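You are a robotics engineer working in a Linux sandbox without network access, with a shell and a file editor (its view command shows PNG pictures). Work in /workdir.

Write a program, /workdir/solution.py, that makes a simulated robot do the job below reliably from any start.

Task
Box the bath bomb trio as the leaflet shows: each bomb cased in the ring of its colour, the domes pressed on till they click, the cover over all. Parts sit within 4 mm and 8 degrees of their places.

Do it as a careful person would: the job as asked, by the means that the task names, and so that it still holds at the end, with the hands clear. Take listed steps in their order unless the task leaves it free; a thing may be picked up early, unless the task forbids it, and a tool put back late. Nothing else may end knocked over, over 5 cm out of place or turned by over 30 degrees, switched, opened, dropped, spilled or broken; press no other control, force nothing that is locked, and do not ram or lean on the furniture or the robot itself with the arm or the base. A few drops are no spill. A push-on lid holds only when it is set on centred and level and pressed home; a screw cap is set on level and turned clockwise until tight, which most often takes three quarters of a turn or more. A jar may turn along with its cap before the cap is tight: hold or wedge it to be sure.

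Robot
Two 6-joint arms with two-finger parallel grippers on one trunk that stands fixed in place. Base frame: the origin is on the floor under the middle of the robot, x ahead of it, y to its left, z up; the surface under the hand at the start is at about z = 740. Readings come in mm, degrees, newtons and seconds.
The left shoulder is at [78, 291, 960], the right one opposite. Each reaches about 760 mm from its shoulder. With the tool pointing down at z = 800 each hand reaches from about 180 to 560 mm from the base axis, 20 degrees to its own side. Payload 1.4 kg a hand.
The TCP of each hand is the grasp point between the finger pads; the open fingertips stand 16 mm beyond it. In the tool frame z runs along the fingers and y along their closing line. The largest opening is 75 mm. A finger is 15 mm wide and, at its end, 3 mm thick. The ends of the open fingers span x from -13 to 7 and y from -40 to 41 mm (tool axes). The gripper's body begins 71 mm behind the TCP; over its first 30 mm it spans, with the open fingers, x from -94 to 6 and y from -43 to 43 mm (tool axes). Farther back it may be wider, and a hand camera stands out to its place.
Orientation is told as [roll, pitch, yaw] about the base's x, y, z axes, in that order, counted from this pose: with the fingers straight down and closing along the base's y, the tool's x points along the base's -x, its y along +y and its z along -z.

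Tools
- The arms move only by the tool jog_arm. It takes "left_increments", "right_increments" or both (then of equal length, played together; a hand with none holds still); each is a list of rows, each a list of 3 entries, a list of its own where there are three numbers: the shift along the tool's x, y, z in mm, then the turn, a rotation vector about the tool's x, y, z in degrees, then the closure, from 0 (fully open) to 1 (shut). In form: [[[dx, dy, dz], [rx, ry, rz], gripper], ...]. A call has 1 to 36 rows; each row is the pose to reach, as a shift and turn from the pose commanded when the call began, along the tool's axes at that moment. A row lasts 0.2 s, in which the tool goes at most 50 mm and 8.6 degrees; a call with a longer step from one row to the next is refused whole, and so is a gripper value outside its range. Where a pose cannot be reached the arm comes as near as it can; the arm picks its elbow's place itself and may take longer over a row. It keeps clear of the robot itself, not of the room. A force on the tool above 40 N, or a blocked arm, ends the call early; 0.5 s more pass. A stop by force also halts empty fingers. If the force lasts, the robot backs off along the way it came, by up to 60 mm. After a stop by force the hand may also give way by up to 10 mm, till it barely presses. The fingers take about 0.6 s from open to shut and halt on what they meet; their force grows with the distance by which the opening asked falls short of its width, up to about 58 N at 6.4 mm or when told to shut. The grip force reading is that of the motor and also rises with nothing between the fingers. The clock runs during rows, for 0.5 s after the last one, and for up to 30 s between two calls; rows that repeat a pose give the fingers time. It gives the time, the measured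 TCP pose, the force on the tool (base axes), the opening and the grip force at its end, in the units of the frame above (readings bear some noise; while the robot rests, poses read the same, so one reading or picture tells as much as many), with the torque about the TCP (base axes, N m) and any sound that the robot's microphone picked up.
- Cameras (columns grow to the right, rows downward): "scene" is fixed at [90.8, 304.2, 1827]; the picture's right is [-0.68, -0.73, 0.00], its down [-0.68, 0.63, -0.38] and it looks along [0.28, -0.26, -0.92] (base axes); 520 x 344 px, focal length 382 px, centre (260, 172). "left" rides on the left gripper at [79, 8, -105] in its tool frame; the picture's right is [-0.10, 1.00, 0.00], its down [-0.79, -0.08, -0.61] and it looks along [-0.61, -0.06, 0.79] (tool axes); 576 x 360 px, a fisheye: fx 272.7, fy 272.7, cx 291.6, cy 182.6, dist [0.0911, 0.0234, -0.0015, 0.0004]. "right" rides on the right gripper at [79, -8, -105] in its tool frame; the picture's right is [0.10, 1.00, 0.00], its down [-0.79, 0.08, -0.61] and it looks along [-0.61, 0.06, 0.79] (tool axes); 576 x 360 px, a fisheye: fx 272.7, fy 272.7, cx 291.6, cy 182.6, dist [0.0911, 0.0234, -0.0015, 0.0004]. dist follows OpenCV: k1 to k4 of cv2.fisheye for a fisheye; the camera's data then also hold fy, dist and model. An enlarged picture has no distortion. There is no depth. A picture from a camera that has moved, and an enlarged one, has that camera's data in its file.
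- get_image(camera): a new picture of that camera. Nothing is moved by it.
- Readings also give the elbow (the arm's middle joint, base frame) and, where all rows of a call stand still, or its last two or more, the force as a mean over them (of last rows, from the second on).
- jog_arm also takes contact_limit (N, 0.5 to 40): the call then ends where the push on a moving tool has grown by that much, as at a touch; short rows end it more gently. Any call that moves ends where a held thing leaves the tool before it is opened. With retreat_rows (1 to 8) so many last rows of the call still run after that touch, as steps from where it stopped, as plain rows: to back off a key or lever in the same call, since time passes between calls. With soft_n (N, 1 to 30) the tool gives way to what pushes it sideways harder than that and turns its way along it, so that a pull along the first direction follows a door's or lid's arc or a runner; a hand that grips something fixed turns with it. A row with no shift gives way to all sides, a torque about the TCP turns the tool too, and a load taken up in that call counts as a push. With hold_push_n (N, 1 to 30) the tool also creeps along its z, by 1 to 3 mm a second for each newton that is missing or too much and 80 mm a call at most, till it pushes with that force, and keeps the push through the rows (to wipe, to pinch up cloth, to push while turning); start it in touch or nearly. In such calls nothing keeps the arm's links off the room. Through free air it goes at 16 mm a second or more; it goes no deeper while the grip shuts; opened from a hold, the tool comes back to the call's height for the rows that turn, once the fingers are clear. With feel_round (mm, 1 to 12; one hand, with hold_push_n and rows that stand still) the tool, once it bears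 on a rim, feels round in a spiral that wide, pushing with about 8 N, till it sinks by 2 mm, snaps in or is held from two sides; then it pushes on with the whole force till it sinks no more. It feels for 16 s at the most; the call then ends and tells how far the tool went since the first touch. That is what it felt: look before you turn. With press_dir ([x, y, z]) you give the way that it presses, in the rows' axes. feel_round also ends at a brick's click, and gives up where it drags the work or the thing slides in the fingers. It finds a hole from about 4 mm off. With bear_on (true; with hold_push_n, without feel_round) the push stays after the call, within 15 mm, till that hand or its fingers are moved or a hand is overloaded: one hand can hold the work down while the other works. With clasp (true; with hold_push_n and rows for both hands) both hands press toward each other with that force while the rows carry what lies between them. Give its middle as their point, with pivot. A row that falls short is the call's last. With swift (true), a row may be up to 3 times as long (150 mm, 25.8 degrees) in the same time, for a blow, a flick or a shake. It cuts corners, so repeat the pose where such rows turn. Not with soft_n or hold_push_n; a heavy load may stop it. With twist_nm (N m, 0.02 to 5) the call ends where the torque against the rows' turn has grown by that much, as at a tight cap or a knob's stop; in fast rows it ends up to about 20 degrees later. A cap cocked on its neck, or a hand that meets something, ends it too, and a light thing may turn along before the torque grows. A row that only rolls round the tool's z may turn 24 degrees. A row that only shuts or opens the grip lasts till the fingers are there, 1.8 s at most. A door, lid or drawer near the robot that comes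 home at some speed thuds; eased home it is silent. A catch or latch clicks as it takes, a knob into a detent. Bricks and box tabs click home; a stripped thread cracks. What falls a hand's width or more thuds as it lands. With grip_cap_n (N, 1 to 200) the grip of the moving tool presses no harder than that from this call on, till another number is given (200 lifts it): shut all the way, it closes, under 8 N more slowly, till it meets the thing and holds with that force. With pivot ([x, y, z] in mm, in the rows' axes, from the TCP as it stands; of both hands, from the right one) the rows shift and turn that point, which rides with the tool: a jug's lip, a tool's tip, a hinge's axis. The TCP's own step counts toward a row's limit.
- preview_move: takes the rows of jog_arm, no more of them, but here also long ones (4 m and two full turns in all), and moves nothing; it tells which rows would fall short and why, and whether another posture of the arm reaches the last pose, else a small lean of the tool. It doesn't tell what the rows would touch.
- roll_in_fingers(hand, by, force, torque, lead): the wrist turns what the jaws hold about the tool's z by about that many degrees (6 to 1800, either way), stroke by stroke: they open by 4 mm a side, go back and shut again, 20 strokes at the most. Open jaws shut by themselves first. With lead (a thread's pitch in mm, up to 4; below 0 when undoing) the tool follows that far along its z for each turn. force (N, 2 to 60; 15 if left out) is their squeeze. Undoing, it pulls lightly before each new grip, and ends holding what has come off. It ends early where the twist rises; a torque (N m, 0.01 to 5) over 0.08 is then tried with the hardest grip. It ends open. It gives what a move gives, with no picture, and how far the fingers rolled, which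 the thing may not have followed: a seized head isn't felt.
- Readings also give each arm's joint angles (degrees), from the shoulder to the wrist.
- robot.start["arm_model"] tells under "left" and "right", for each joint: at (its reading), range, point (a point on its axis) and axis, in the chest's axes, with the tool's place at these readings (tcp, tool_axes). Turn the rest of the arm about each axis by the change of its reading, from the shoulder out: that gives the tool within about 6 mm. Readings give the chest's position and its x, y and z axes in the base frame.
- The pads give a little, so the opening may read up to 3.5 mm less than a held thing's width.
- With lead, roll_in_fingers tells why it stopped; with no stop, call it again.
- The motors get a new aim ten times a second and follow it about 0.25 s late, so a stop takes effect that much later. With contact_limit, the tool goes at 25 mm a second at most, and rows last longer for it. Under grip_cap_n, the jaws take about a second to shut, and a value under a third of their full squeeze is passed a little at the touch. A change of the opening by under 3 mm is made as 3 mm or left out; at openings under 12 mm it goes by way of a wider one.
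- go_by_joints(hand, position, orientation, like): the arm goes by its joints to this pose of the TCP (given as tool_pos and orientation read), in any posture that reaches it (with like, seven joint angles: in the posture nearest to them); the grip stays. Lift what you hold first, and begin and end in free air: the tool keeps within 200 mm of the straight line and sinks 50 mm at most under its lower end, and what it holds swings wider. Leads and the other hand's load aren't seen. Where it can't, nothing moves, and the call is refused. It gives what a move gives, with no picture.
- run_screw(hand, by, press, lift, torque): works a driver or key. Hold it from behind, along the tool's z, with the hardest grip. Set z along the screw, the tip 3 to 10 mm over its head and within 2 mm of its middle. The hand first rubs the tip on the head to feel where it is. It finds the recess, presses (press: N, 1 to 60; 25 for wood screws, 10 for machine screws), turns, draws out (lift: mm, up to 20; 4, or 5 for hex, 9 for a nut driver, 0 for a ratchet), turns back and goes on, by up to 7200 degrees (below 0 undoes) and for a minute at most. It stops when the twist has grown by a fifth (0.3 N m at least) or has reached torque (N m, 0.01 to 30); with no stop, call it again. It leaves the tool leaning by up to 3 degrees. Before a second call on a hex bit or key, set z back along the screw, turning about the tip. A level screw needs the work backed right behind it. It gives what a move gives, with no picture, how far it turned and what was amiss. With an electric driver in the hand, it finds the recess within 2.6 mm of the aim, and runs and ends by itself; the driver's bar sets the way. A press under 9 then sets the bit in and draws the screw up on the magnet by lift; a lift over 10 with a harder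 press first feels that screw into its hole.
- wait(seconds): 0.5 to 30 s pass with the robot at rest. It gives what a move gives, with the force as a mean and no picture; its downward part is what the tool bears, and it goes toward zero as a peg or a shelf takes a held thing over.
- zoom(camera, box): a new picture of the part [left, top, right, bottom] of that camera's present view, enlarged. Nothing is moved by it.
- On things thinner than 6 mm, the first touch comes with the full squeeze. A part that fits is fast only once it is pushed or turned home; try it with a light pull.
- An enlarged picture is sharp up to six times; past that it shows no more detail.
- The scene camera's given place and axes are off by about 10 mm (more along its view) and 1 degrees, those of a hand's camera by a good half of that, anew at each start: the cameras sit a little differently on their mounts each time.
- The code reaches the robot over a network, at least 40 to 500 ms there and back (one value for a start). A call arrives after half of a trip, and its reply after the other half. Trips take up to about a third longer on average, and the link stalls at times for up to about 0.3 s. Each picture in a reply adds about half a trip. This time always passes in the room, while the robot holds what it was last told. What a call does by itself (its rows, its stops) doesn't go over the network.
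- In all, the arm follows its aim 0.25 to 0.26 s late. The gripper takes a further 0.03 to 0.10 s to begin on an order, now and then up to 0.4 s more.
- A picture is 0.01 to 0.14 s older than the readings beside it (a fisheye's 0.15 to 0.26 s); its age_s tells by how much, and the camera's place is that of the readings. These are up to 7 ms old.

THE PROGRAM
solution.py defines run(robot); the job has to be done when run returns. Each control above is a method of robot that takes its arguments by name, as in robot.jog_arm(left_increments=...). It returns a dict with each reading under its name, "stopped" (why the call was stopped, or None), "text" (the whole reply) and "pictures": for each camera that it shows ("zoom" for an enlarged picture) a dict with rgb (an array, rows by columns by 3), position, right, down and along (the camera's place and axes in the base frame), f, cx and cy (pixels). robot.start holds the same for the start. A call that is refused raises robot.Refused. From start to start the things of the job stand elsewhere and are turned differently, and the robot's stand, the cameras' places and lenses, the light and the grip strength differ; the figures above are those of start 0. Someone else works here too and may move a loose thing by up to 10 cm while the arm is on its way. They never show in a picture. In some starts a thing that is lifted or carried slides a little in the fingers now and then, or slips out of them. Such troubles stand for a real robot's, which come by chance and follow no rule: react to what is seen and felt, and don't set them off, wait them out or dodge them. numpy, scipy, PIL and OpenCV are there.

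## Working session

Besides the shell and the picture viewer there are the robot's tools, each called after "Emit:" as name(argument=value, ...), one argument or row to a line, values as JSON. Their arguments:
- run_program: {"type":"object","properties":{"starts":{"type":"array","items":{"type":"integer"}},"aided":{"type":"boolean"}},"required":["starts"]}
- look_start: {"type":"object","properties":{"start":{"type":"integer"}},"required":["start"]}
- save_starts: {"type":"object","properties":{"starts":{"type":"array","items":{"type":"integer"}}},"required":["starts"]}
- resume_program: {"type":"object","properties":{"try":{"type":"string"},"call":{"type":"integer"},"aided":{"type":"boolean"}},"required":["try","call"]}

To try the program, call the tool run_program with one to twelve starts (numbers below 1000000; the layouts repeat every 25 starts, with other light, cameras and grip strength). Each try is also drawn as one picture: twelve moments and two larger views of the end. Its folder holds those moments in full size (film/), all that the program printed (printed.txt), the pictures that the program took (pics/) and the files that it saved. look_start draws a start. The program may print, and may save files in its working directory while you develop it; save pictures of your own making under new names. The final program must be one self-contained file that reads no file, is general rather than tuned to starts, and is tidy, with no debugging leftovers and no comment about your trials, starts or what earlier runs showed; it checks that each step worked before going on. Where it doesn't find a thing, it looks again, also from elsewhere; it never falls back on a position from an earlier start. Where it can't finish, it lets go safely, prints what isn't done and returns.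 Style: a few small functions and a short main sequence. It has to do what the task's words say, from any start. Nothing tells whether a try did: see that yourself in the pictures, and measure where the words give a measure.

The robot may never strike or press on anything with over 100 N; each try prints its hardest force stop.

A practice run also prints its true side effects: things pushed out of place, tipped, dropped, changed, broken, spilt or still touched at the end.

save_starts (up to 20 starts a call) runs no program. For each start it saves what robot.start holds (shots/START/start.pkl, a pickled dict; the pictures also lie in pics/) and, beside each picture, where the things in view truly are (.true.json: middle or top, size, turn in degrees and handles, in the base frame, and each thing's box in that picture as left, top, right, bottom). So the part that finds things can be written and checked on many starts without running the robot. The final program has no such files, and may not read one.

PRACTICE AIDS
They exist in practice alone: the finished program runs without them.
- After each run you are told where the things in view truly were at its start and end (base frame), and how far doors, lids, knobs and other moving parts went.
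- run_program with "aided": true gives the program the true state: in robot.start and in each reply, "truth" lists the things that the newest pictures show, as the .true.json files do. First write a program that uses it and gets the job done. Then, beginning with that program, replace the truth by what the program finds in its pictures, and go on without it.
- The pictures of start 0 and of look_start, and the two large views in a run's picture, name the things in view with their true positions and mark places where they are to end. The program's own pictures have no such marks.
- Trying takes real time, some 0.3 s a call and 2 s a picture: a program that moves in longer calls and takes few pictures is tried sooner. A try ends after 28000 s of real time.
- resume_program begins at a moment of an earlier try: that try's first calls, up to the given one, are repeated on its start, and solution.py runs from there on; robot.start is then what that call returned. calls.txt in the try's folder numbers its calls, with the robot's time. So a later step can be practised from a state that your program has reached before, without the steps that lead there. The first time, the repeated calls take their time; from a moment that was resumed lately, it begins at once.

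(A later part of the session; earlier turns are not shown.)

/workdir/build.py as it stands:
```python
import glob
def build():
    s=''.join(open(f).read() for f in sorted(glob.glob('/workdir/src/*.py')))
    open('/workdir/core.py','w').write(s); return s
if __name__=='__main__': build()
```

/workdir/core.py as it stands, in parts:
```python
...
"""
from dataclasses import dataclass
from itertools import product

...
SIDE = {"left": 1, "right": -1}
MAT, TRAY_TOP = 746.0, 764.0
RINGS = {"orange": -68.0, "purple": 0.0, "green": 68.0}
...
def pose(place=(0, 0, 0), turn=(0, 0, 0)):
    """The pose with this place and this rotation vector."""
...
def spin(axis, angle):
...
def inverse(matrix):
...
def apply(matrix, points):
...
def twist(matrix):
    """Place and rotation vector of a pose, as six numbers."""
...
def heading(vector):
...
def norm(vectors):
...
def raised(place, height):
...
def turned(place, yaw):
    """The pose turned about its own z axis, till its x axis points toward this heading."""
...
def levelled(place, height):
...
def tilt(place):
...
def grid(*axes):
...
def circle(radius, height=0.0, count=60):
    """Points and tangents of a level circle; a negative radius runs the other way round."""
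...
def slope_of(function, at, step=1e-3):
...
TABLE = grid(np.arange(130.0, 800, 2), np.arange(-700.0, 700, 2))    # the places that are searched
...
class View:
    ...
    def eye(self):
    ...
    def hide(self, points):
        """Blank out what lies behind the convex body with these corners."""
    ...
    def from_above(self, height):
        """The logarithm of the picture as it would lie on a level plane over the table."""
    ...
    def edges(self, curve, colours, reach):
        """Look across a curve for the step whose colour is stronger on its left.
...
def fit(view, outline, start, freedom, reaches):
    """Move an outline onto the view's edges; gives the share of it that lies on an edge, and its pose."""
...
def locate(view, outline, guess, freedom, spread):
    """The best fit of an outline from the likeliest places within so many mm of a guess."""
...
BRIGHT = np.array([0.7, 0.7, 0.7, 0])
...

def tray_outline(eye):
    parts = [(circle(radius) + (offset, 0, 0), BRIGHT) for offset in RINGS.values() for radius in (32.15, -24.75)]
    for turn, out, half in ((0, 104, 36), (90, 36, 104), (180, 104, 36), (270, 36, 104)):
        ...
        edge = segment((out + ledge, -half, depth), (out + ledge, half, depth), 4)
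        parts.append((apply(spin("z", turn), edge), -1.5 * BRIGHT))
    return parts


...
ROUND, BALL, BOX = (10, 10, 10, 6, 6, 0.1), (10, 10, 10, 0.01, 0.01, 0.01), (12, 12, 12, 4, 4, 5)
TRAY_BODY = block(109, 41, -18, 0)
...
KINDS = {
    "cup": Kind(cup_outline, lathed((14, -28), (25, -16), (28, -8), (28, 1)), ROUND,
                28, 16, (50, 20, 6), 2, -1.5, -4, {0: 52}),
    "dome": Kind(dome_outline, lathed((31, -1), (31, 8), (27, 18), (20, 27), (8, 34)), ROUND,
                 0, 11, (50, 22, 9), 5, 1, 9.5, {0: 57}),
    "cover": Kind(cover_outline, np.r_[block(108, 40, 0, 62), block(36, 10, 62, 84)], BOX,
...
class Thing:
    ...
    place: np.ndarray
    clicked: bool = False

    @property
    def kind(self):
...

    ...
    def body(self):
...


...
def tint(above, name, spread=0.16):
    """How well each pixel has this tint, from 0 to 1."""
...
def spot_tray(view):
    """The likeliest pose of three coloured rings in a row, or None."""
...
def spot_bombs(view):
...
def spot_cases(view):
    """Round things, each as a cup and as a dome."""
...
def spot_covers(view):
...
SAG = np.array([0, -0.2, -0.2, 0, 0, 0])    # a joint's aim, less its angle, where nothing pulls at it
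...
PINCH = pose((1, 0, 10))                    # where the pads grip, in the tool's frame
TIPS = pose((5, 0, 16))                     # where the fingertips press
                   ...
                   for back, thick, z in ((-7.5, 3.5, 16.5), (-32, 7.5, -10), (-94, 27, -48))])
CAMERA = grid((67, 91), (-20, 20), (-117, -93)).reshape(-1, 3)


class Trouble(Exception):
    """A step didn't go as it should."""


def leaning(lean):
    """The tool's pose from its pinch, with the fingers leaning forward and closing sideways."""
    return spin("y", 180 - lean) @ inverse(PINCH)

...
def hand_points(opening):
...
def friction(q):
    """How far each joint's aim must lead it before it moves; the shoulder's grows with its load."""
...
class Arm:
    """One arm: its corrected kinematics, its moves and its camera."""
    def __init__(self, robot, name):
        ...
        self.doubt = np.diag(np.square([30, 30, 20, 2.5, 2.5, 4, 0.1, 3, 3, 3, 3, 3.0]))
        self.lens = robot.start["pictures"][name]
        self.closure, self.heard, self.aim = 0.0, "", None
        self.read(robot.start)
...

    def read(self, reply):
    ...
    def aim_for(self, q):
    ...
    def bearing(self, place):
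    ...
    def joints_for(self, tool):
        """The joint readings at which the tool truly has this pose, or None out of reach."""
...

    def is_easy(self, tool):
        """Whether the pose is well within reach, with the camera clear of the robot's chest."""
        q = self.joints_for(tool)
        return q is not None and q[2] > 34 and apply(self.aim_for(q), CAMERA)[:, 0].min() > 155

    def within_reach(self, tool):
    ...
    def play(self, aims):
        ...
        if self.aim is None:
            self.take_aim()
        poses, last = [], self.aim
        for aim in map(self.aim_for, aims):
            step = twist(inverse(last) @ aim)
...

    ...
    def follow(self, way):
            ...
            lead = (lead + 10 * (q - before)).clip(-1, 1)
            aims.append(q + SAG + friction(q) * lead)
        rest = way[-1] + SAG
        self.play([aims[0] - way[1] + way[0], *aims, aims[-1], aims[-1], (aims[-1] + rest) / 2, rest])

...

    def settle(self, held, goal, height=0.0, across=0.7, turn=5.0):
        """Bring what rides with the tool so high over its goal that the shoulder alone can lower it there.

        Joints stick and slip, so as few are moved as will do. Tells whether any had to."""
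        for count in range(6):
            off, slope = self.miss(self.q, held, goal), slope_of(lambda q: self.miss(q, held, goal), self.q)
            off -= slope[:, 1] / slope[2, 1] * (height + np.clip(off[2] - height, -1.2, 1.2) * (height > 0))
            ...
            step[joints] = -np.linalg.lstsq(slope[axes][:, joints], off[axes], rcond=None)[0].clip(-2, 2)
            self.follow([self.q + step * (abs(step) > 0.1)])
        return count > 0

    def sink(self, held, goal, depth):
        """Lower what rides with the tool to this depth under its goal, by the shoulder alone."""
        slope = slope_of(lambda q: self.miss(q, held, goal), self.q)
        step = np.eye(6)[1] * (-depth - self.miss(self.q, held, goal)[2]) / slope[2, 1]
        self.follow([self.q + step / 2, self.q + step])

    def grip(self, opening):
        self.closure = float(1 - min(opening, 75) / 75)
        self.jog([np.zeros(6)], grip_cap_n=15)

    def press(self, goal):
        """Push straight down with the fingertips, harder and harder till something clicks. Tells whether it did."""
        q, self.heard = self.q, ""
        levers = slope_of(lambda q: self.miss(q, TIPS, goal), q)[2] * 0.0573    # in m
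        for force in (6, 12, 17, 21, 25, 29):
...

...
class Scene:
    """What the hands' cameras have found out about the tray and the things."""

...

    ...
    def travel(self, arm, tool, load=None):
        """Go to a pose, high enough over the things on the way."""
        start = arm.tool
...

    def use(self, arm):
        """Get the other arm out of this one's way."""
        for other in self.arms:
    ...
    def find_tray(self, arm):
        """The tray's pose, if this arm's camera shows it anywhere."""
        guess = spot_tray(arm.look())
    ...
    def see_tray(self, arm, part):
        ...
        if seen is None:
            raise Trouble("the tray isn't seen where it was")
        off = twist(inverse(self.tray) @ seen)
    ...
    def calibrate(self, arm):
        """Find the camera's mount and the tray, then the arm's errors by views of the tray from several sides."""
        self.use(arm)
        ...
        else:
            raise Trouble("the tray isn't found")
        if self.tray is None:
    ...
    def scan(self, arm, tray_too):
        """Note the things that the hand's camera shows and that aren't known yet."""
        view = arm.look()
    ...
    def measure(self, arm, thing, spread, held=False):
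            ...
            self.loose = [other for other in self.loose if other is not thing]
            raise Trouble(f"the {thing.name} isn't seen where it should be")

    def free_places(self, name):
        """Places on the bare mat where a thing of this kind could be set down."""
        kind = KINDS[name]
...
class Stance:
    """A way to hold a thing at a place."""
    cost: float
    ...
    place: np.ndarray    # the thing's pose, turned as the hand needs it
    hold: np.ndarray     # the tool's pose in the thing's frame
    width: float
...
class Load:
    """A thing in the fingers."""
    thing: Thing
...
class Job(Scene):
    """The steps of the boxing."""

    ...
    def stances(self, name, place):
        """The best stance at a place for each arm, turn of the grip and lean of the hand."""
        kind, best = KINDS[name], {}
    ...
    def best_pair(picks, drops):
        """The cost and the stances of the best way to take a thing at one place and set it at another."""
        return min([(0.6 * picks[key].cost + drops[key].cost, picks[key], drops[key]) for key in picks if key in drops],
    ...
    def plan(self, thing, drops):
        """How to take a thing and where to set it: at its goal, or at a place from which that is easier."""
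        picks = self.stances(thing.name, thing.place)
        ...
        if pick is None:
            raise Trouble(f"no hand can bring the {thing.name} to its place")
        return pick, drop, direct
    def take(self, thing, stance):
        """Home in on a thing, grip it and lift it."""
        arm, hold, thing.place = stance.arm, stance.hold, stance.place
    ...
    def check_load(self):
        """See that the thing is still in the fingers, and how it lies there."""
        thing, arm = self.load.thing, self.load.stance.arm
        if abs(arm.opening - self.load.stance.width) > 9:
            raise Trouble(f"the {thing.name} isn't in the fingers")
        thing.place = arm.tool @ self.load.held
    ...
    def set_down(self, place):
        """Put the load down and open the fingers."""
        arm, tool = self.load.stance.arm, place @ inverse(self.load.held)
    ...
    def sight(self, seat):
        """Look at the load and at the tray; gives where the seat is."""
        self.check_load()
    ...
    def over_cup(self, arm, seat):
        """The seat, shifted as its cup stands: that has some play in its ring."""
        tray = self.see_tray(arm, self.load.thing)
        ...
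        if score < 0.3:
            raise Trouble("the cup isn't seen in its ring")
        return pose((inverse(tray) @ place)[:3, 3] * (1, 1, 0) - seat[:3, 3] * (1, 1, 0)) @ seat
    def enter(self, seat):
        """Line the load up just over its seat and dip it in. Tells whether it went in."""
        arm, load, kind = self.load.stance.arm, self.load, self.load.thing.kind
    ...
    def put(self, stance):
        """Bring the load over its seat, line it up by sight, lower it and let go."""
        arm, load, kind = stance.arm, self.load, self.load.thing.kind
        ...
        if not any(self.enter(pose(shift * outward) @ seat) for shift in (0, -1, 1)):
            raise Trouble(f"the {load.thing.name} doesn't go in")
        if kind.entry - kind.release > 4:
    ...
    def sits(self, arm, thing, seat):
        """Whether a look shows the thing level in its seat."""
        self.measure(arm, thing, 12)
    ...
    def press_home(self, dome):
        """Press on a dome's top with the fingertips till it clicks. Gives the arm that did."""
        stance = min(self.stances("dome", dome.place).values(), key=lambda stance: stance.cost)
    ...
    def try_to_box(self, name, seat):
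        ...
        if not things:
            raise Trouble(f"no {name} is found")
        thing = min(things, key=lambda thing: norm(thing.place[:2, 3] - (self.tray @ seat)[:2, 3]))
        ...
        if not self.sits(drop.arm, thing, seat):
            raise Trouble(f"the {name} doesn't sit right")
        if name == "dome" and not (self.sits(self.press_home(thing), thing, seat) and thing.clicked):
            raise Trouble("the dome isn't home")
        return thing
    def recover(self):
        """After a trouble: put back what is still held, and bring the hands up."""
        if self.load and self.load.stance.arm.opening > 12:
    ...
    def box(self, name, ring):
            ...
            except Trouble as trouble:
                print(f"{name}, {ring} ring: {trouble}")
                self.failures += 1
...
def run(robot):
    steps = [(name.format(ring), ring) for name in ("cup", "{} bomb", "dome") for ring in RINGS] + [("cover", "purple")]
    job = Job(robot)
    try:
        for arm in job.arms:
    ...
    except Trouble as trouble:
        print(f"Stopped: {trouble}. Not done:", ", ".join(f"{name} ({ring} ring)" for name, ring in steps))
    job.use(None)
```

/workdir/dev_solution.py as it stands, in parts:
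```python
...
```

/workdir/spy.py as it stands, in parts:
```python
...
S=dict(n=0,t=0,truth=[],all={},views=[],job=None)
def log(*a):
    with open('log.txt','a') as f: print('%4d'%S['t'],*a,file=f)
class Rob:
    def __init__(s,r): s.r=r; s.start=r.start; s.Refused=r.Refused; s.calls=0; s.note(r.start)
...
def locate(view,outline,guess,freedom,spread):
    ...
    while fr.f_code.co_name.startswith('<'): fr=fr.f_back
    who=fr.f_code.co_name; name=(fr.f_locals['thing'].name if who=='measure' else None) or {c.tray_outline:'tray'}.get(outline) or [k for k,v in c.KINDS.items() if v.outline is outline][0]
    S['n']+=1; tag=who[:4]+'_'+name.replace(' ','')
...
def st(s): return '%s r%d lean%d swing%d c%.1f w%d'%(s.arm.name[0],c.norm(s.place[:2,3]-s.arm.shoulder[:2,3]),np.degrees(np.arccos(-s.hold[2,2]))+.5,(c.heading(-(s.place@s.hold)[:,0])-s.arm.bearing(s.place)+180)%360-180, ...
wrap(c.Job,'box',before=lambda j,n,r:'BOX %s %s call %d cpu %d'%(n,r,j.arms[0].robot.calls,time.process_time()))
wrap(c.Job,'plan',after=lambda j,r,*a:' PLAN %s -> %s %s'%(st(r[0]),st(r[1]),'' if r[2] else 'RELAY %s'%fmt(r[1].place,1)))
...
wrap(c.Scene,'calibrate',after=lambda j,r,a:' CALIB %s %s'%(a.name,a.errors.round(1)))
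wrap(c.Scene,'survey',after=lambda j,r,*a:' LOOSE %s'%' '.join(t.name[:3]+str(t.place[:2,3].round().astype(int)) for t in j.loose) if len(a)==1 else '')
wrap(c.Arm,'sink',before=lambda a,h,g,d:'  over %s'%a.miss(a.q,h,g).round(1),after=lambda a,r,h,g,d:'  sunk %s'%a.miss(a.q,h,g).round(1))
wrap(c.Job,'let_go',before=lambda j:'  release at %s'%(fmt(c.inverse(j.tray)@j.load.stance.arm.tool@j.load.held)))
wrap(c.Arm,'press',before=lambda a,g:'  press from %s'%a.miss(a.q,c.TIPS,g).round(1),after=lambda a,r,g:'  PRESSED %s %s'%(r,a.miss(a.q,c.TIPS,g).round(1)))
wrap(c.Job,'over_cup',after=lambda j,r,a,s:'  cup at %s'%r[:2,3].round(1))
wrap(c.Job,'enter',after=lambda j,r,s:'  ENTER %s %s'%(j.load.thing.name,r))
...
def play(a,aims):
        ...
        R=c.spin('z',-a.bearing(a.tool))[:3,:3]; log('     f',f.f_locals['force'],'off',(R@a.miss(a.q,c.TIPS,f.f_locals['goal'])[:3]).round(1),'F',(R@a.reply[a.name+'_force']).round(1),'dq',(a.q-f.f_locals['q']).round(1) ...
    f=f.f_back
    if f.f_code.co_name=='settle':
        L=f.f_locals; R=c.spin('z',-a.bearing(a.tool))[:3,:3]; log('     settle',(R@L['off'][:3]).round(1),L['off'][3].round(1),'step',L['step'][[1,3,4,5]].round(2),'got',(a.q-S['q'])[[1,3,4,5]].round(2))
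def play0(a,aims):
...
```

```bash
cd /workdir; cp -r src old/src_0900; python3 - <<'EOF'
import re
def sub(path, old, new, count=1):
    s=open(path).read(); assert s.count(old)>=1, (path, old); open(path,'w').write(s.replace(old,new,count))
D='src/d_arm.py'
sub(D,'''CAMERA = grid((67, 91), (-20, 20), (-117, -93)).reshape(-1, 3)
''','''CAMERA = grid((67, 91), (-20, 20), (-117, -93)).reshape(-1, 3)
# The robot keeps these balls on its hand (middle, radius) out of the box that ends at TRUNK.
BALLS = np.array([(8, 42, -12, 15), (8, -42, -12, 15), (-54, 24, -118, 50), (-54, -24, -118, 50), (70, 0, -160, 15)])
TRUNK = (160, 440, 900)
''')
sub(D,'''        self.lens = robot.start["pictures"][name]
''','''        self.drag = np.zeros((2, 6))    # each joint's friction beyond the usual, turning back and turning on
        self.lens = robot.start["pictures"][name]
''')
sub(D,'''    def is_easy(self, tool):
        """Whether the pose is well within reach, with the camera clear of the robot's chest."""
        q = self.joints_for(tool)
        return q is not None and q[2] > 34 and apply(self.aim_for(q), CAMERA)[:, 0].min() > 155
''','''    def strain(self, tool):
        """A cost that grows toward the arm's full stretch and toward the trunk, and is infinite there."""
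        q = self.joints_for(tool)
        if q is None or not 34 < q[2] < 150:
            return np.inf
        room = (norm((abs(apply(self.aim_for(q), BALLS[:, :3])) - TRUNK).clip(0)) - BALLS[:, 3]).min()
        return (max(52 - q[2], 0) / 12) ** 2 + (max(40 - room, 0) / 12) ** 2 if room > 10 else np.inf
''')
sub(D,'''            aims.append(q + SAG + friction(q) * lead)
''','''            aims.append(q + SAG + (friction(q) + np.where(lead < 0, *self.drag)) * lead)
''')
sub(D,'''        Joints stick and slip, so as few are moved as will do. Tells whether any had to."""
        for count in range(6):''','''        Joints stick and slip, so as few are moved as will do. Tells whether any had to."""
        self.aim = None
        for count in range(6):''')
sub(D,'''            self.follow([self.q + step * (abs(step) > 0.1)])
        return count > 0
''','''            self.nudge(step * (abs(step) > 0.1))
        return count > 0
''')
sub(D,'''    def settle(self''','''    def nudge(self, step):
        """Turn joints by a little, and learn their friction from how far they went."""
        wanted = self.q + step
        self.follow([wanted])
        short = ((wanted - self.q) * np.sign(step)).clip(-0.4, 0.4)
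        self.drag = (self.drag + 0.6 * short * np.array([step < 0, step > 0])).clip(-0.6, 0.6)

    def settle(self''')
sub(D,'''        """Lower what rides with the tool to this depth under its goal, by the shoulder alone."""
        slope = slope_of(lambda q: self.miss(q, held, goal), self.q)
        step = np.eye(6)[1] * (-depth - self.miss(self.q, held, goal)[2]) / slope[2, 1]
        self.follow([self.q + step / 2, self.q + step])
''','''        """Lower what rides with the tool to this depth under its goal, by the shoulder alone.

        Tells whether it got there."""
        slope = slope_of(lambda q: self.miss(q, held, goal), self.q)
        for extra in (0, 2, 4):
            step = np.eye(6)[1] * (-depth - extra - self.miss(self.q, held, goal)[2]) / slope[2, 1]
            self.follow([self.q + step / 2, self.q + step])
            if self.miss(self.q, held, goal)[2] < 1.8 - depth:
                return True
        return False
''')
sub(D,'''        q, self.heard = self.q, ""
''','''        self.take_aim()
        q, self.heard = self.q, ""
''')
sub(D,'''class Trouble(Exception):
    """A step didn't go as it should."""
''','''class Trouble(Exception):
    """A step didn't go as it should."""


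class TrayLost(Trouble):
    """The tray isn't where it was."""
''')
C='src/c_things.py'
sub(C,'''def tray_outline(eye):
    parts = [(circle(radius) + (offset, 0, 0), BRIGHT) for offset in RINGS.values() for radius in (32.15, -24.75)]''','''def tray_outline(eye, bright=BRIGHT):
    parts = [(circle(radius) + (offset, 0, 0), bright) for offset in RINGS.values() for radius in (32.15, -24.75)]''')
sub(C,"edge), -1.5 * BRIGHT))\n    return parts\n",'''edge), -1.5 * bright))
    return parts


def veiled_tray_outline(eye):
    """The tray's outline through the cover, which dims its edges."""
    return tray_outline(eye, 2.5 * BRIGHT)
''')
sub(C,'''    clicked: bool = False
''','''    clicked: bool = False
    missed: int = 0    # looks in a row that didn't show it
''')
EOF
cat > src/e_job.py <<'EOF'

# ---------------------------------------------------------------- what is where

PARK = (250, 450, 1000, 0)    # x, y, z and lean of the left hand; the right one mirrors it
LOOKOUTS = [(260, 400, 990, -3), (420, 420, 990, 6), (400, 140, 990, 6), (260, 130, 990, -3), (500, 420, 980, 22),
            (340, 270, 980, 0), (330, 540, 960, 0), (480, 160, 970, 22), (240, 280, 970, -8)]


class Scene:
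    """What the hands' cameras have found out about the tray and the things."""

    def __init__(self, robot):
        self.arms = [Arm(robot, name) for name in SIDE]
        self.tray = None
        self.loose = []
        self.boxed = {}    # by name and ring, with their places in the tray's frame
        self.mat = np.zeros(TABLE.shape[:2])
        self.chance = np.random.default_rng(0)

    def in_tray(self, tray):
        return [Thing(thing.name, tray @ thing.place) for thing in self.boxed.values()]

    def things(self):
        return self.loose + self.in_tray(self.tray)

    def on_tray(self, place):
        return (abs((inverse(self.tray) @ place)[:2, 3]) < (109, 41)).all()

    def is_known(self, thing):
        """Whether another thing of its kind is already noted at its place."""
        return any(other is not thing and other.name == thing.name
                   and norm(other.place[:3, 3] - thing.place[:3, 3]) < 25 for other in self.things())

    def forget(self, thing):
        self.loose = [other for other in self.loose if other is not thing]

    def travel(self, arm, tool, load=None):
        """Go to a pose, high enough over the things on the way."""
        start = arm.tool
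        points = np.concatenate([[(*start[:2, 3], TRAY_TOP)], *(thing.body for thing in self.things())])
        way = cKDTree(np.linspace(start[:2, 3], tool[:2, 3], 40))
        hang = 20 if load is None else start[2, 3] - load.body[:, 2].min()
        level = points[way.query(points[:, :2])[0] < 110 + (load is not None) * 30, 2].max() + hang + 22
        if norm(start[:2, 3] - tool[:2, 3]) > 25 or norm(twist(inverse(start) @ tool)[3:]) > 10:
            arm.rise(max(level - start[2, 3], 0))
            arm.move(arm.within_reach(raised(tool, max(level - tool[2, 3], 0))))
        arm.move(tool)

    def use(self, arm):
        """Get the other arm out of this one's way."""
        for other in self.arms:
            if other is not arm:
                self.go(other, *PARK)

    def go(self, arm, x, y, z, lean):
        tool = pose((x, y * arm.side, z)) @ spin("y", 180 - lean)
        if norm(arm.tool[:3, 3] - tool[:3, 3]) > 40:
            self.travel(arm, arm.within_reach(tool))

    def tour(self, near):
        """Bring the hands to their lookouts one by one; with a place, to about there, the nearest first."""
        stops = [(arm, lookout) for part in (LOOKOUTS[:4], LOOKOUTS[4:]) for arm in self.arms for lookout in part]
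        if near is not None:
            stops = [(arm, lookout + self.chance.uniform((0, -25, -40, 0), (25, 25, 0, 0))) for arm, lookout in stops]
            stops.sort(key=lambda stop: norm(near[:2, 3] - (stop[1][0] + 30, stop[1][1] * stop[0].side)))
        for arm, lookout in stops:
            self.use(arm)
            self.go(arm, *lookout)
            yield arm

    def read_tray(self, arm, guess, spread, things):
        """Fit the tray's outline to a close look, leaving out what these things hide."""
        view, outline = arm.look(apply(guess, TRAY_BODY)), tray_outline
        for thing in things:
            if thing.name != "cover":
                view.hide(thing.body)
            elif norm(thing.place[:2, 3] - guess[:2, 3]) < 40:
                ribbon = np.uint8(tint(np.log(view.image), "ribbon", 0.2) > 0.2)
                view.image[cv2.dilate(ribbon, np.ones((7, 7))) > 0] = np.nan
                outline = veiled_tray_outline
        return locate(view, outline, guess, BOX, spread)

    def find_tray(self, arm):
        """The tray's pose, if this arm's camera shows it anywhere."""
        guess = spot_tray(arm.look())
        if guess is not None:
            score, seen = self.read_tray(arm, guess, 20, self.in_tray(guess))
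            if score > 0.7 and abs(seen[2, 3] - TRAY_TOP) < 70:
                return seen
        return None

    def correct(self, arm, seen, slack):
        """Correct an arm by a sighting of the tray. A tray that is off by more than the slack has been moved."""
        off = twist(inverse(self.tray) @ seen)
        if norm(off[:2]) > slack or abs(off[5]) > slack / 4:
            self.tray = levelled(seen, TRAY_TOP)
        return arm.calibrate(seen, self.tray)

    def see_tray(self, arm, part):
        """Measure the tray under a part. A look through the cover counts only if it is quite plain."""
        score, seen = self.read_tray(arm, self.tray, 9, [*self.things(), part])
        if score < 0.6:
            raise TrayLost("the tray isn't seen where it was")
        return self.tray if part.name == "cover" and score < 0.9 else self.correct(arm, seen, 15)

    def seek_tray(self):
        for arm in self.tour(self.tray):
            if (seen := self.find_tray(arm)) is not None:
                self.correct(arm, seen, 20)
                break

    def calibrate(self, arm):
        """Find the camera's mount and the tray, then the arm's errors by views of the tray from several sides."""
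        self.use(arm)
        views, seen = [], None
        for lookout in LOOKOUTS:
            self.go(arm, *lookout)
            views.append(arm.look())
            if len(views) == 4:
                arm.find_mount(views)
            if len(views) >= 4 and (seen := self.find_tray(arm)) is not None:
                break
        else:
            raise Trouble("the tray isn't found")
        if self.tray is None:
            self.tray = levelled(seen, TRAY_TOP)
        arm.calibrate(seen, self.tray)
        for back, height, swing in ((70, 230, 0), (70, 140, -25), (30, 110, 0), (90, 170, 25)):
            place = pose(self.tray[:3, 3], (0, 0, arm.bearing(self.tray))) @ pose((-back, 0, height), (0, 0, swing))
            arm.move(arm.within_reach(min((place @ leaning(lean) for lean in range(10, 35, 5)), key=arm.strain)))
            if (seen := self.find_tray(arm)) is not None:
                self.correct(arm, seen, 45)

    def scan(self, arm, tray_too):
        """Note the things that the hand's camera shows and that aren't known yet."""
        view = arm.look()
        radius = 1.3 * (view.eye[2] - MAT)
        self.mat = np.fmax(self.mat, tint(view.from_above(MAT), "mat") * (norm(TABLE - view.eye[:2]) < radius))
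        for guesses in (*spot_bombs(view), *spot_covers(view), *spot_cases(view)):
            point = guesses[0].place[:3, 3]
            if (norm(point[:2] - view.eye[:2]) < radius and (tray_too or not self.on_tray(guesses[0].place))
                    and all(norm(thing.place[:2, 3] - point[:2]) > 30 for thing in self.loose)):
                self.identify(arm, guesses)

    def identify(self, arm, guesses):
        """Take a close look at something, and note it as what fits it well. A ring looks much like a cup."""
        view = arm.look(np.concatenate([thing.body for thing in guesses]))
        fits = [(*locate(view, thing.kind.outline, thing.place, thing.kind.freedom, 24), thing) for thing in guesses]
        score, place, thing = max(fits, key=lambda found: found[0])
        thing.place = place
        least = 0.8 if thing.name == "cup" and self.on_tray(place) else 0.6
        if score > least and -25 < place[2, 3] - thing.kind.rest - MAT < 45 and not self.is_known(thing):
            self.loose.append(thing)

    def survey(self, wanted, near):
        """Look round till all the wanted things are known."""
        tour = self.tour(near)
        while Counter(wanted) - Counter(thing.name for thing in self.loose) and (arm := next(tour, None)):
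            self.scan(arm, near is not None)

    def measure(self, arm, thing, spread, held=False):
        """Take a thing's place from a close look; one that isn't there is forgotten. Cases give in the grip."""
        kind = thing.kind
        squash = arm.opening / kind.widths[0]
        squash = (1, squash if held and kind.freedom is ROUND and squash < 0.985 else 1, 1)
        view = arm.look(apply(thing.place, kind.body + np.sign(kind.body) * (spread + 4)))
        score, place = locate(view, lambda eye: [(curve * squash, colour) for curve, colour in kind.outline(eye)],
                              thing.place, kind.freedom, spread)
        if score < 0.45:
            thing.missed += 1
            if thing.missed > 2 or not self.on_tray(thing.place):
                self.forget(thing)
            raise Trouble(f"the {thing.name} isn't seen where it should be")
        thing.place, thing.missed = place, 0
        if self.is_known(thing):
            self.forget(thing)
            raise Trouble(f"that {thing.name} is another one")

    def free_places(self, name):
        """Places on the bare mat where a thing of this kind could be set down."""
        kind = KINDS[name]
        room = distance_transform_edt(self.mat > 0.5) * 2
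        others = cKDTree(np.concatenate([apply(self.tray, TRAY_BODY), *(thing.body for thing in self.things())])[:, :2])
        for x, y in TABLE[::20, ::20][room[::20, ::20] > 42]:
            for yaw in range(0, 180, 30) if kind.freedom is BOX else (0,):
                place = pose((x, y, MAT + kind.rest), (0, 0, yaw))
                points = apply(place, kind.body)[:, :2]
                if (map_coordinates(room, (points - TABLE[0, 0]).T / 2, order=0).min() > 10
                        and others.query(points)[0].min() > 25):
                    yield place


# ---------------------------------------------------------------- the job

STEPS = [(name.format(ring), ring) for name in ("cup", "{} bomb", "dome") for ring in RINGS] + [("cover", "purple")]


@dataclass
class Stance:
    """A way to hold a thing at a place."""
    cost: float
    arm: Arm
    place: np.ndarray    # the thing's pose, turned as the hand needs it
    hold: np.ndarray     # the tool's pose in the thing's frame
    width: float


@dataclass
class Load:
    """A thing in the fingers."""
    thing: Thing
    held: np.ndarray     # its pose in the tool's frame
    stance: Stance       # how and where it was taken


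class Job(Scene):
    """The steps of the boxing."""

    def __init__(self, robot):
        super().__init__(robot)
        self.load = None
        self.last = None          # where the last trouble came up
        self.tries = Counter()    # of each step
        self.failures = 0         # in a row

    def open_steps(self):
        return [step for step in STEPS if step not in self.boxed]

    def stances(self, name, place):
        """The best stance at a place for each arm, turn of the grip and lean of the hand."""
        kind, best = KINDS[name], {}
        bodies = [thing.body for thing in self.things() if norm(thing.place[:2, 3] - place[:2, 3]) > 15]
        others = cKDTree(np.concatenate([apply(self.tray, TRAY_BODY - (0, 0, 30 * self.on_tray(place))), *bodies]))
        for arm, turn, lean in product(self.arms, kind.widths, range(-20, 50, 5)):
            hold = pose((0, 0, kind.pinch), (0, 0, turn)) @ leaning(lean)
            hand = hand_points(min(kind.widths[turn] + 16, 75))
            yaws = (heading(place[:, 0]) + np.array([0, 180]) if kind.freedom is BOX
                    else arm.bearing(place) + np.arange(-75, 76, 15))
            for yaw in yaws:
                swing = (yaw + turn - arm.bearing(place) + 180) % 360 - 180
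                tool = turned(place, yaw) @ hold
                if abs(swing) < 100 and (cost := max(arm.strain(tool), arm.strain(raised(tool, 60)))) < np.inf:
                    gap = others.query(apply(tool, hand))[0].min()
                    cost += ((lean - 15) / 12) ** 2 + (swing / 60) ** 2 + (max(18 - gap, 0) / 4) ** 2 + turn / 90
                    cost += (name == "cover") * (max(lean - 20, 0) / 10) ** 2 + self.failures * self.chance.uniform(0, 3)
                    key = arm, turn, lean * (kind.freedom is not BALL)
                    if key not in best or cost < best[key].cost:
                        best[key] = Stance(cost, arm, turned(place, yaw), hold, kind.widths[turn])
        return best

    @staticmethod
    def best_pair(picks, drops):
        """The cost and the stances of the best way to take a thing at one place and set it at another."""
        return min([(0.6 * picks[key].cost + drops[key].cost, picks[key], drops[key]) for key in picks if key in drops],
                   key=lambda pair: pair[0], default=(np.inf, None, None))

    def plan(self, thing, drops):
        """How to take a thing and where to set it: at its goal, or at a place from which that is easier."""
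        picks = self.stances(thing.name, thing.place)
        cost, pick, drop = self.best_pair(picks, drops)
        direct = True
        if cost > min([stance.cost for stance in drops.values()], default=np.inf) + 5:
            for place in self.free_places(thing.name):
                between = self.stances(thing.name, place)
                first, second = self.best_pair(picks, between), self.best_pair(between, drops)
                if (total := 0.5 * first[0] + second[0] + 2 + norm(place[:3, 3] - thing.place[:3, 3]) / 300) < cost:
                    cost, pick, drop, direct = total, first[1], first[2], False
        if pick is None:
            raise Trouble(f"no hand can bring the {thing.name} to its place")
        return pick, drop, direct

    def hover(self, thing, stance=None):
        """Bring the open hand over a thing and measure it."""
        stance = stance or min(self.stances(thing.name, thing.place).values(), key=lambda stance: stance.cost)
        thing.place = self.last = stance.place
        self.use(stance.arm)
        self.travel(stance.arm, raised(thing.place @ stance.hold, 60))
        self.measure(stance.arm, thing, 24)
        return stance

    def take(self, thing, stance):
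        """Home in on a thing, grip it and lift it."""
        arm, hold = self.hover(thing, stance).arm, stance.hold
        arm.move(raised(thing.place @ hold, 22))
        self.measure(arm, thing, 9)
        arm.grip(stance.width + 16)
        arm.settle(PINCH, raised(thing.place @ hold @ PINCH, 22), across=1.5, turn=2)
        arm.move(thing.place @ hold, 50)
        for _ in range(3):
            self.measure(arm, thing, 5)
            if not arm.settle(PINCH, thing.place @ hold @ PINCH, across=1.3, turn=2):
                break
        if norm(arm.miss(arm.q, PINCH, thing.place @ hold @ PINCH)[:3]) > 4.5:
            raise Trouble(f"the hand doesn't get to the {thing.name}")
        self.forget(thing)
        stance.place = thing.place
        self.load = Load(thing, inverse(arm.tool) @ thing.place, stance)
        arm.grip(0)
        arm.rise(30, 60)
        self.check_load()

    def check_load(self):
        """See that the thing is still in the fingers, and how it lies there."""
        thing, arm = self.load.thing, self.load.stance.arm
        if abs(arm.opening - self.load.stance.width) > 9:
            raise Trouble(f"the {thing.name} isn't in the fingers")
        thing.place = arm.tool @ self.load.held
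        self.measure(arm, thing, 9, held=True)
        self.load.held = inverse(arm.tool) @ thing.place

    def let_go(self):
        thing, arm = self.load.thing, self.load.stance.arm
        thing.place, self.load = arm.tool @ self.load.held, None
        self.loose.append(thing)
        arm.grip(arm.opening + 15)
        arm.rise(40, 60)
        arm.grip(75)

    def set_down(self, place):
        """Put the load down and open the fingers."""
        arm, tool = self.load.stance.arm, place @ inverse(self.load.held)
        self.travel(arm, arm.within_reach(raised(tool, 25)), self.load.thing)
        arm.move(arm.within_reach(raised(tool, -4)), 40)
        self.let_go()

    def sight(self, seat):
        """Look at the load and at the tray; gives where the seat is."""
        self.check_load()
        return self.see_tray(self.load.stance.arm, self.load.thing) @ seat

    def over_cup(self, arm, seat, ring):
        """The seat, shifted as its cup stands: that has some play in its ring."""
        tray = self.see_tray(arm, self.load.thing)
        cup = Thing("cup", tray @ levelled(seat, KINDS["cup"].seat))
        score, place = fit(arm.look(cup.body), cup_outline, cup.place, (3, 3, *[0.01] * 4), (3, 2, 1.5, 1, 1))
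        if score < 0.3:
            if self.load.thing.name != "dome":
                del self.boxed["cup", ring]
                self.loose.append(cup)
            raise Trouble("the cup isn't seen in its ring")
        return pose((inverse(tray) @ place)[:3, 3] * (1, 1, 0) - seat[:3, 3] * (1, 1, 0)) @ seat

    def enter(self, seat):
        """Line the load up just over its seat and dip it in. Tells whether it went in."""
        arm, load, kind = self.load.stance.arm, self.load, self.load.thing.kind
        for _ in range(4):
            entry = raised(self.sight(seat), kind.entry)
            if not arm.settle(load.held, entry, 4, turn=0.3 if kind.freedom is BOX else 5):
                break
        return arm.sink(load.held, entry, min(4, kind.entry - kind.release))

    def put(self, stance, ring):
        """Bring the load over its seat, line it up by sight, lower it and let go."""
        arm, load, kind = stance.arm, self.load, self.load.thing.kind
        seat = inverse(self.tray) @ stance.place
        self.travel(arm, raised(stance.place @ inverse(load.held), kind.stops[0]), load.thing)
        if load.thing.name not in ("cup", "cover") and not load.thing.clicked:
            seat = self.over_cup(arm, seat, ring)
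        for height in kind.stops[1:]:
            arm.move(raised(self.sight(seat) @ inverse(load.held), height), 60)
        outward = inverse(self.tray)[:3, :3] @ spin("z", arm.bearing(stance.place))[:3, 0]
        if not any(self.enter(pose(shift * outward) @ seat) for shift in (0, -1, 1)):
            raise Trouble(f"the {load.thing.name} doesn't go in")
        if kind.entry - kind.release > 4:
            arm.move(raised(self.sight(seat) @ inverse(load.held), kind.release), 25)
        self.let_go()

    def bring(self, thing, seat, ring):
        """Carry a thing to its seat, by way of a place on the mat if need be. Gives the arm that put it there."""
        for _ in range(3):
            pick, drop, direct = self.plan(thing, self.stances(thing.name, self.tray @ seat))
            self.take(thing, pick)
            if thing.kind.freedom is BALL:
                self.load.held[:3, :3] = drop.hold[:3, :3].T
            if direct:
                self.put(drop, ring)
                return drop.arm
            self.set_down(drop.place)
        raise Trouble(f"the {thing.name} doesn't get nearer to its place")

    def sits(self, arm, thing, seat):
        """Whether a look shows the thing level in its seat."""
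        self.measure(arm, thing, 12)
        in_hand = inverse(arm.tool) @ thing.place
        place = inverse(self.see_tray(arm, thing)) @ arm.tool @ in_hand
        thing.place = self.tray @ place
        return norm(place[:3, 3] - seat[:3, 3]) < 3 and (tilt(place) < 5 or thing.kind.freedom is BALL)

    def press_home(self, dome):
        """Press on a dome's top with the fingertips till it clicks. Gives the arm that did."""
        stance = self.hover(dome)
        arm, top = stance.arm, stance.place @ stance.hold
        top[:3, 3] = dome.place[:3, 3] + (0, 0, 30.5)
        arm.grip(20)
        arm.move(raised(top @ inverse(TIPS), 6), 60)
        arm.settle(TIPS, top, 4, 1.0)
        arm.sink(TIPS, top, 0.5)
        dome.clicked = arm.press(top)
        arm.rise(30, 60)
        arm.grip(75)
        return arm

    def box(self, name, ring):
        """Get a thing into its seat, and see that it sits there. One that is there already is only looked at."""
        seat = pose((RINGS[ring], 0, KINDS[name].seat))
        self.survey([name for name, _ in self.open_steps()], self.last)
        ways = {thing: norm(thing.place[:3, 3] - (self.tray @ seat)[:3, 3]) for thing in self.loose if thing.name == name}
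        if not ways:
            raise Trouble(f"no {name} is found")
        thing = min(ways, key=ways.get)
        there = ways[thing] < 12 and self.failures % 4 < 3 and self.sits(self.hover(thing).arm, thing, seat)
        if not there and not self.sits(self.bring(thing, seat, ring), thing, seat):
            raise Trouble(f"the {name} doesn't sit right")
        if name == "dome" and not thing.clicked and not (self.sits(self.press_home(thing), thing, seat) and thing.clicked):
            raise Trouble("the dome isn't home")
        self.forget(thing)
        self.boxed[name, ring] = Thing(name, seat)

    def recover(self):
        """After a trouble: put back what is still held, and bring the hands up."""
        if self.load:
            self.last = self.load.stance.arm.tool
        for _ in range(2):
            with suppress(Trouble):
                if self.load and self.load.stance.arm.opening > 12:
                    self.set_down(self.load.stance.place)
        self.load = None
        for arm in self.arms:
            with suppress(Trouble):
                arm.grip(min(arm.opening + 15, 75))
                arm.rise(max(860 - arm.tool[2, 3], 0))
                arm.grip(75)

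    def attempt(self, name, ring):
        """One go at a step. Tells whether it is worth going on."""
        self.tries[name, ring] += 1
        try:
            self.box(name, ring)
            self.failures = 0
        except Trouble as trouble:
            print(f"{name}, {ring} ring: {trouble}")
            self.failures += 1
            self.recover()
            if isinstance(trouble, TrayLost):
                self.seek_tray()
            return self.tries[name, ring] < TRIES
        return True


def run(robot):
    job = Job(robot)
    try:
        for arm in job.arms:
            job.calibrate(arm)
        while job.open_steps() and job.attempt(*job.open_steps()[0]):
            pass
        job.use(None)
    except Trouble as trouble:
        print(f"Stopped: {trouble}")
    if job.open_steps():
        print("Not done:", ", ".join(f"{name} ({ring} ring)" for name, ring in job.open_steps()))
EOF
python3 - <<'EOF'
def sub(path, old, new, count=1):
    s=open(path).read(); assert s.count(old)>=1, (path, old); open(path,'w').write(s.replace(old,new,count))
sub('/workdir/src/a_geom.py','from dataclasses import dataclass\n','from collections import Counter\nfrom contextlib import suppress\nfrom dataclasses import dataclass\n')
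sub('/workdir/src/e_job.py','''[("cover", "purple")]
''','''[("cover", "purple")]
TRIES = 8    # at each step
''')
S='/workdir/spy.py'
sub(S,"{c.tray_outline:'tray'}","{c.tray_outline:'tray',c.veiled_tray_outline:'tray'}")
sub(S,"if len(a)==1 else '')","if S.pop('scanned',0) else '')\n_scan=c.Scene.scan\ndef scan(*a): S['scanned']=1; _scan(*a)\nc.Scene.scan=scan\nc.TRIES=3")
sub(S,"wrap(c.Job,'over_cup',after=lambda j,r,a,s:","wrap(c.Job,'over_cup',after=lambda j,r,*a:")
sub(S,"if f.f_code.co_name=='settle':\n        L=f.f_locals;","f=f.f_back\n    if f.f_code.co_name=='settle':\n        L=f.f_locals;")
sub(S,"(a.q-S['q'])[[1,3,4,5]].round(2))","(a.q-S['q'])[[1,3,4,5]].round(2),'e%.1f'%(a.q-S['q'])[2])")
sub(S,"def log(*a):\n","def log(*a):\n    if a==('',): return\n")
sub(S,"'  sunk %s'%a.miss(a.q,h,g).round(1))","'  sunk %s %s'%(a.miss(a.q,h,g).round(1),r))")
sub(S,"before=lambda j,n,r:'BOX %s %s call %d cpu %d'%(n,r,j.arms[0].robot.calls,time.process_time()))","before=lambda j,n,r:'BOX %s %s call %d cpu %d drag %s'%(n,r,j.arms[0].robot.calls,time.process_time(),[a.drag[:,[1,3,4]].T.round(1).tolist() for a in j.arms]))")
EOF
python3 build.py; cp dev_solution.py solution.py; python3 -c "import spy"; python3 -m pyflakes core.py 2>&1 | head; sed -n 55,70p spy.py
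```

```text
python3.13: No module named pyflakes
wrap(c.Job,'plan',after=lambda j,r,*a:' PLAN %s -> %s %s'%(st(r[0]),st(r[1]),'' if r[2] else 'RELAY %s'%fmt(r[1].place,1)))
wrap(c.Job,'sits',after=lambda j,r,a,t,s:' SEAT %s %s %s'%(t.name,fmt(c.inverse(s)@c.inverse(j.tray)@t.place,t.name=='cover'),r))
wrap(c.Job,'recover',before=lambda j:' TROUBLE %s'%(sys.exc_info()[1],))
wrap(c.Scene,'calibrate',after=lambda j,r,a:' CALIB %s %s'%(a.name,a.errors.round(1)))
wrap(c.Scene,'survey',after=lambda j,r,*a:' LOOSE %s'%' '.join(t.name[:3]+str(t.place[:2,3].round().astype(int)) for t in j.loose) if S.pop('scanned',0) else '')
_scan=c.Scene.scan
def scan(*a): S['scanned']=1; _scan(*a)
c.Scene.scan=scan
c.TRIES=3
wrap(c.Arm,'sink',before=lambda a,h,g,d:'  over %s'%a.miss(a.q,h,g).round(1),after=lambda a,r,h,g,d:'  sunk %s %s'%(a.miss(a.q,h,g).round(1),r))
wrap(c.Job,'let_go',before=lambda j:'  release at %s'%(fmt(c.inverse(j.tray)@j.load.stance.arm.tool@j.load.held)))
wrap(c.Arm,'press',before=lambda a,g:'  press from %s'%a.miss(a.q,c.TIPS,g).round(1),after=lambda a,r,g:'  PRESSED %s %s'%(r,a.miss(a.q,c.TIPS,g).round(1)))
wrap(c.Job,'over_cup',after=lambda j,r,*a:'  cup at %s'%r[:2,3].round(1))
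wrap(c.Job,'enter',after=lambda j,r,s:'  ENTER %s %s'%(j.load.thing.name,r))
_play=c.Arm.play
def play(a,aims):
```

```bash
cd /workdir; cat > ed.py <<'EOF'
def sub(path, old, new, count=1):
    path={'a':'src/a_geom.py','b':'src/b_view.py','c':'src/c_things.py','d':'src/d_arm.py','e':'src/e_job.py'}.get(path,path)
    s=open('/workdir/'+path).read(); assert s.count(old)>=1, (path, old); open('/workdir/'+path,'w').write(s.replace(old,new,count))
EOF
python3 - <<'EOF'
from ed import sub
sub('d','for extra in (0, 2, 4):','for extra in (1.5, 3.5, 5.5):')
sub('c','28, 16, (50, 20, 6), 2, -1.5, -4','28, 16, (50, 20, 7), 3, 1, -4')
sub('c','(45, 15), 11, 11, 1','(45, 16), 12.5, 12.5, 1')
sub('e','# where the last trouble came up','# where the hands last worked')
EOF
python3 build.py; python3 -c "import spy"
```

```text
(no output)
```

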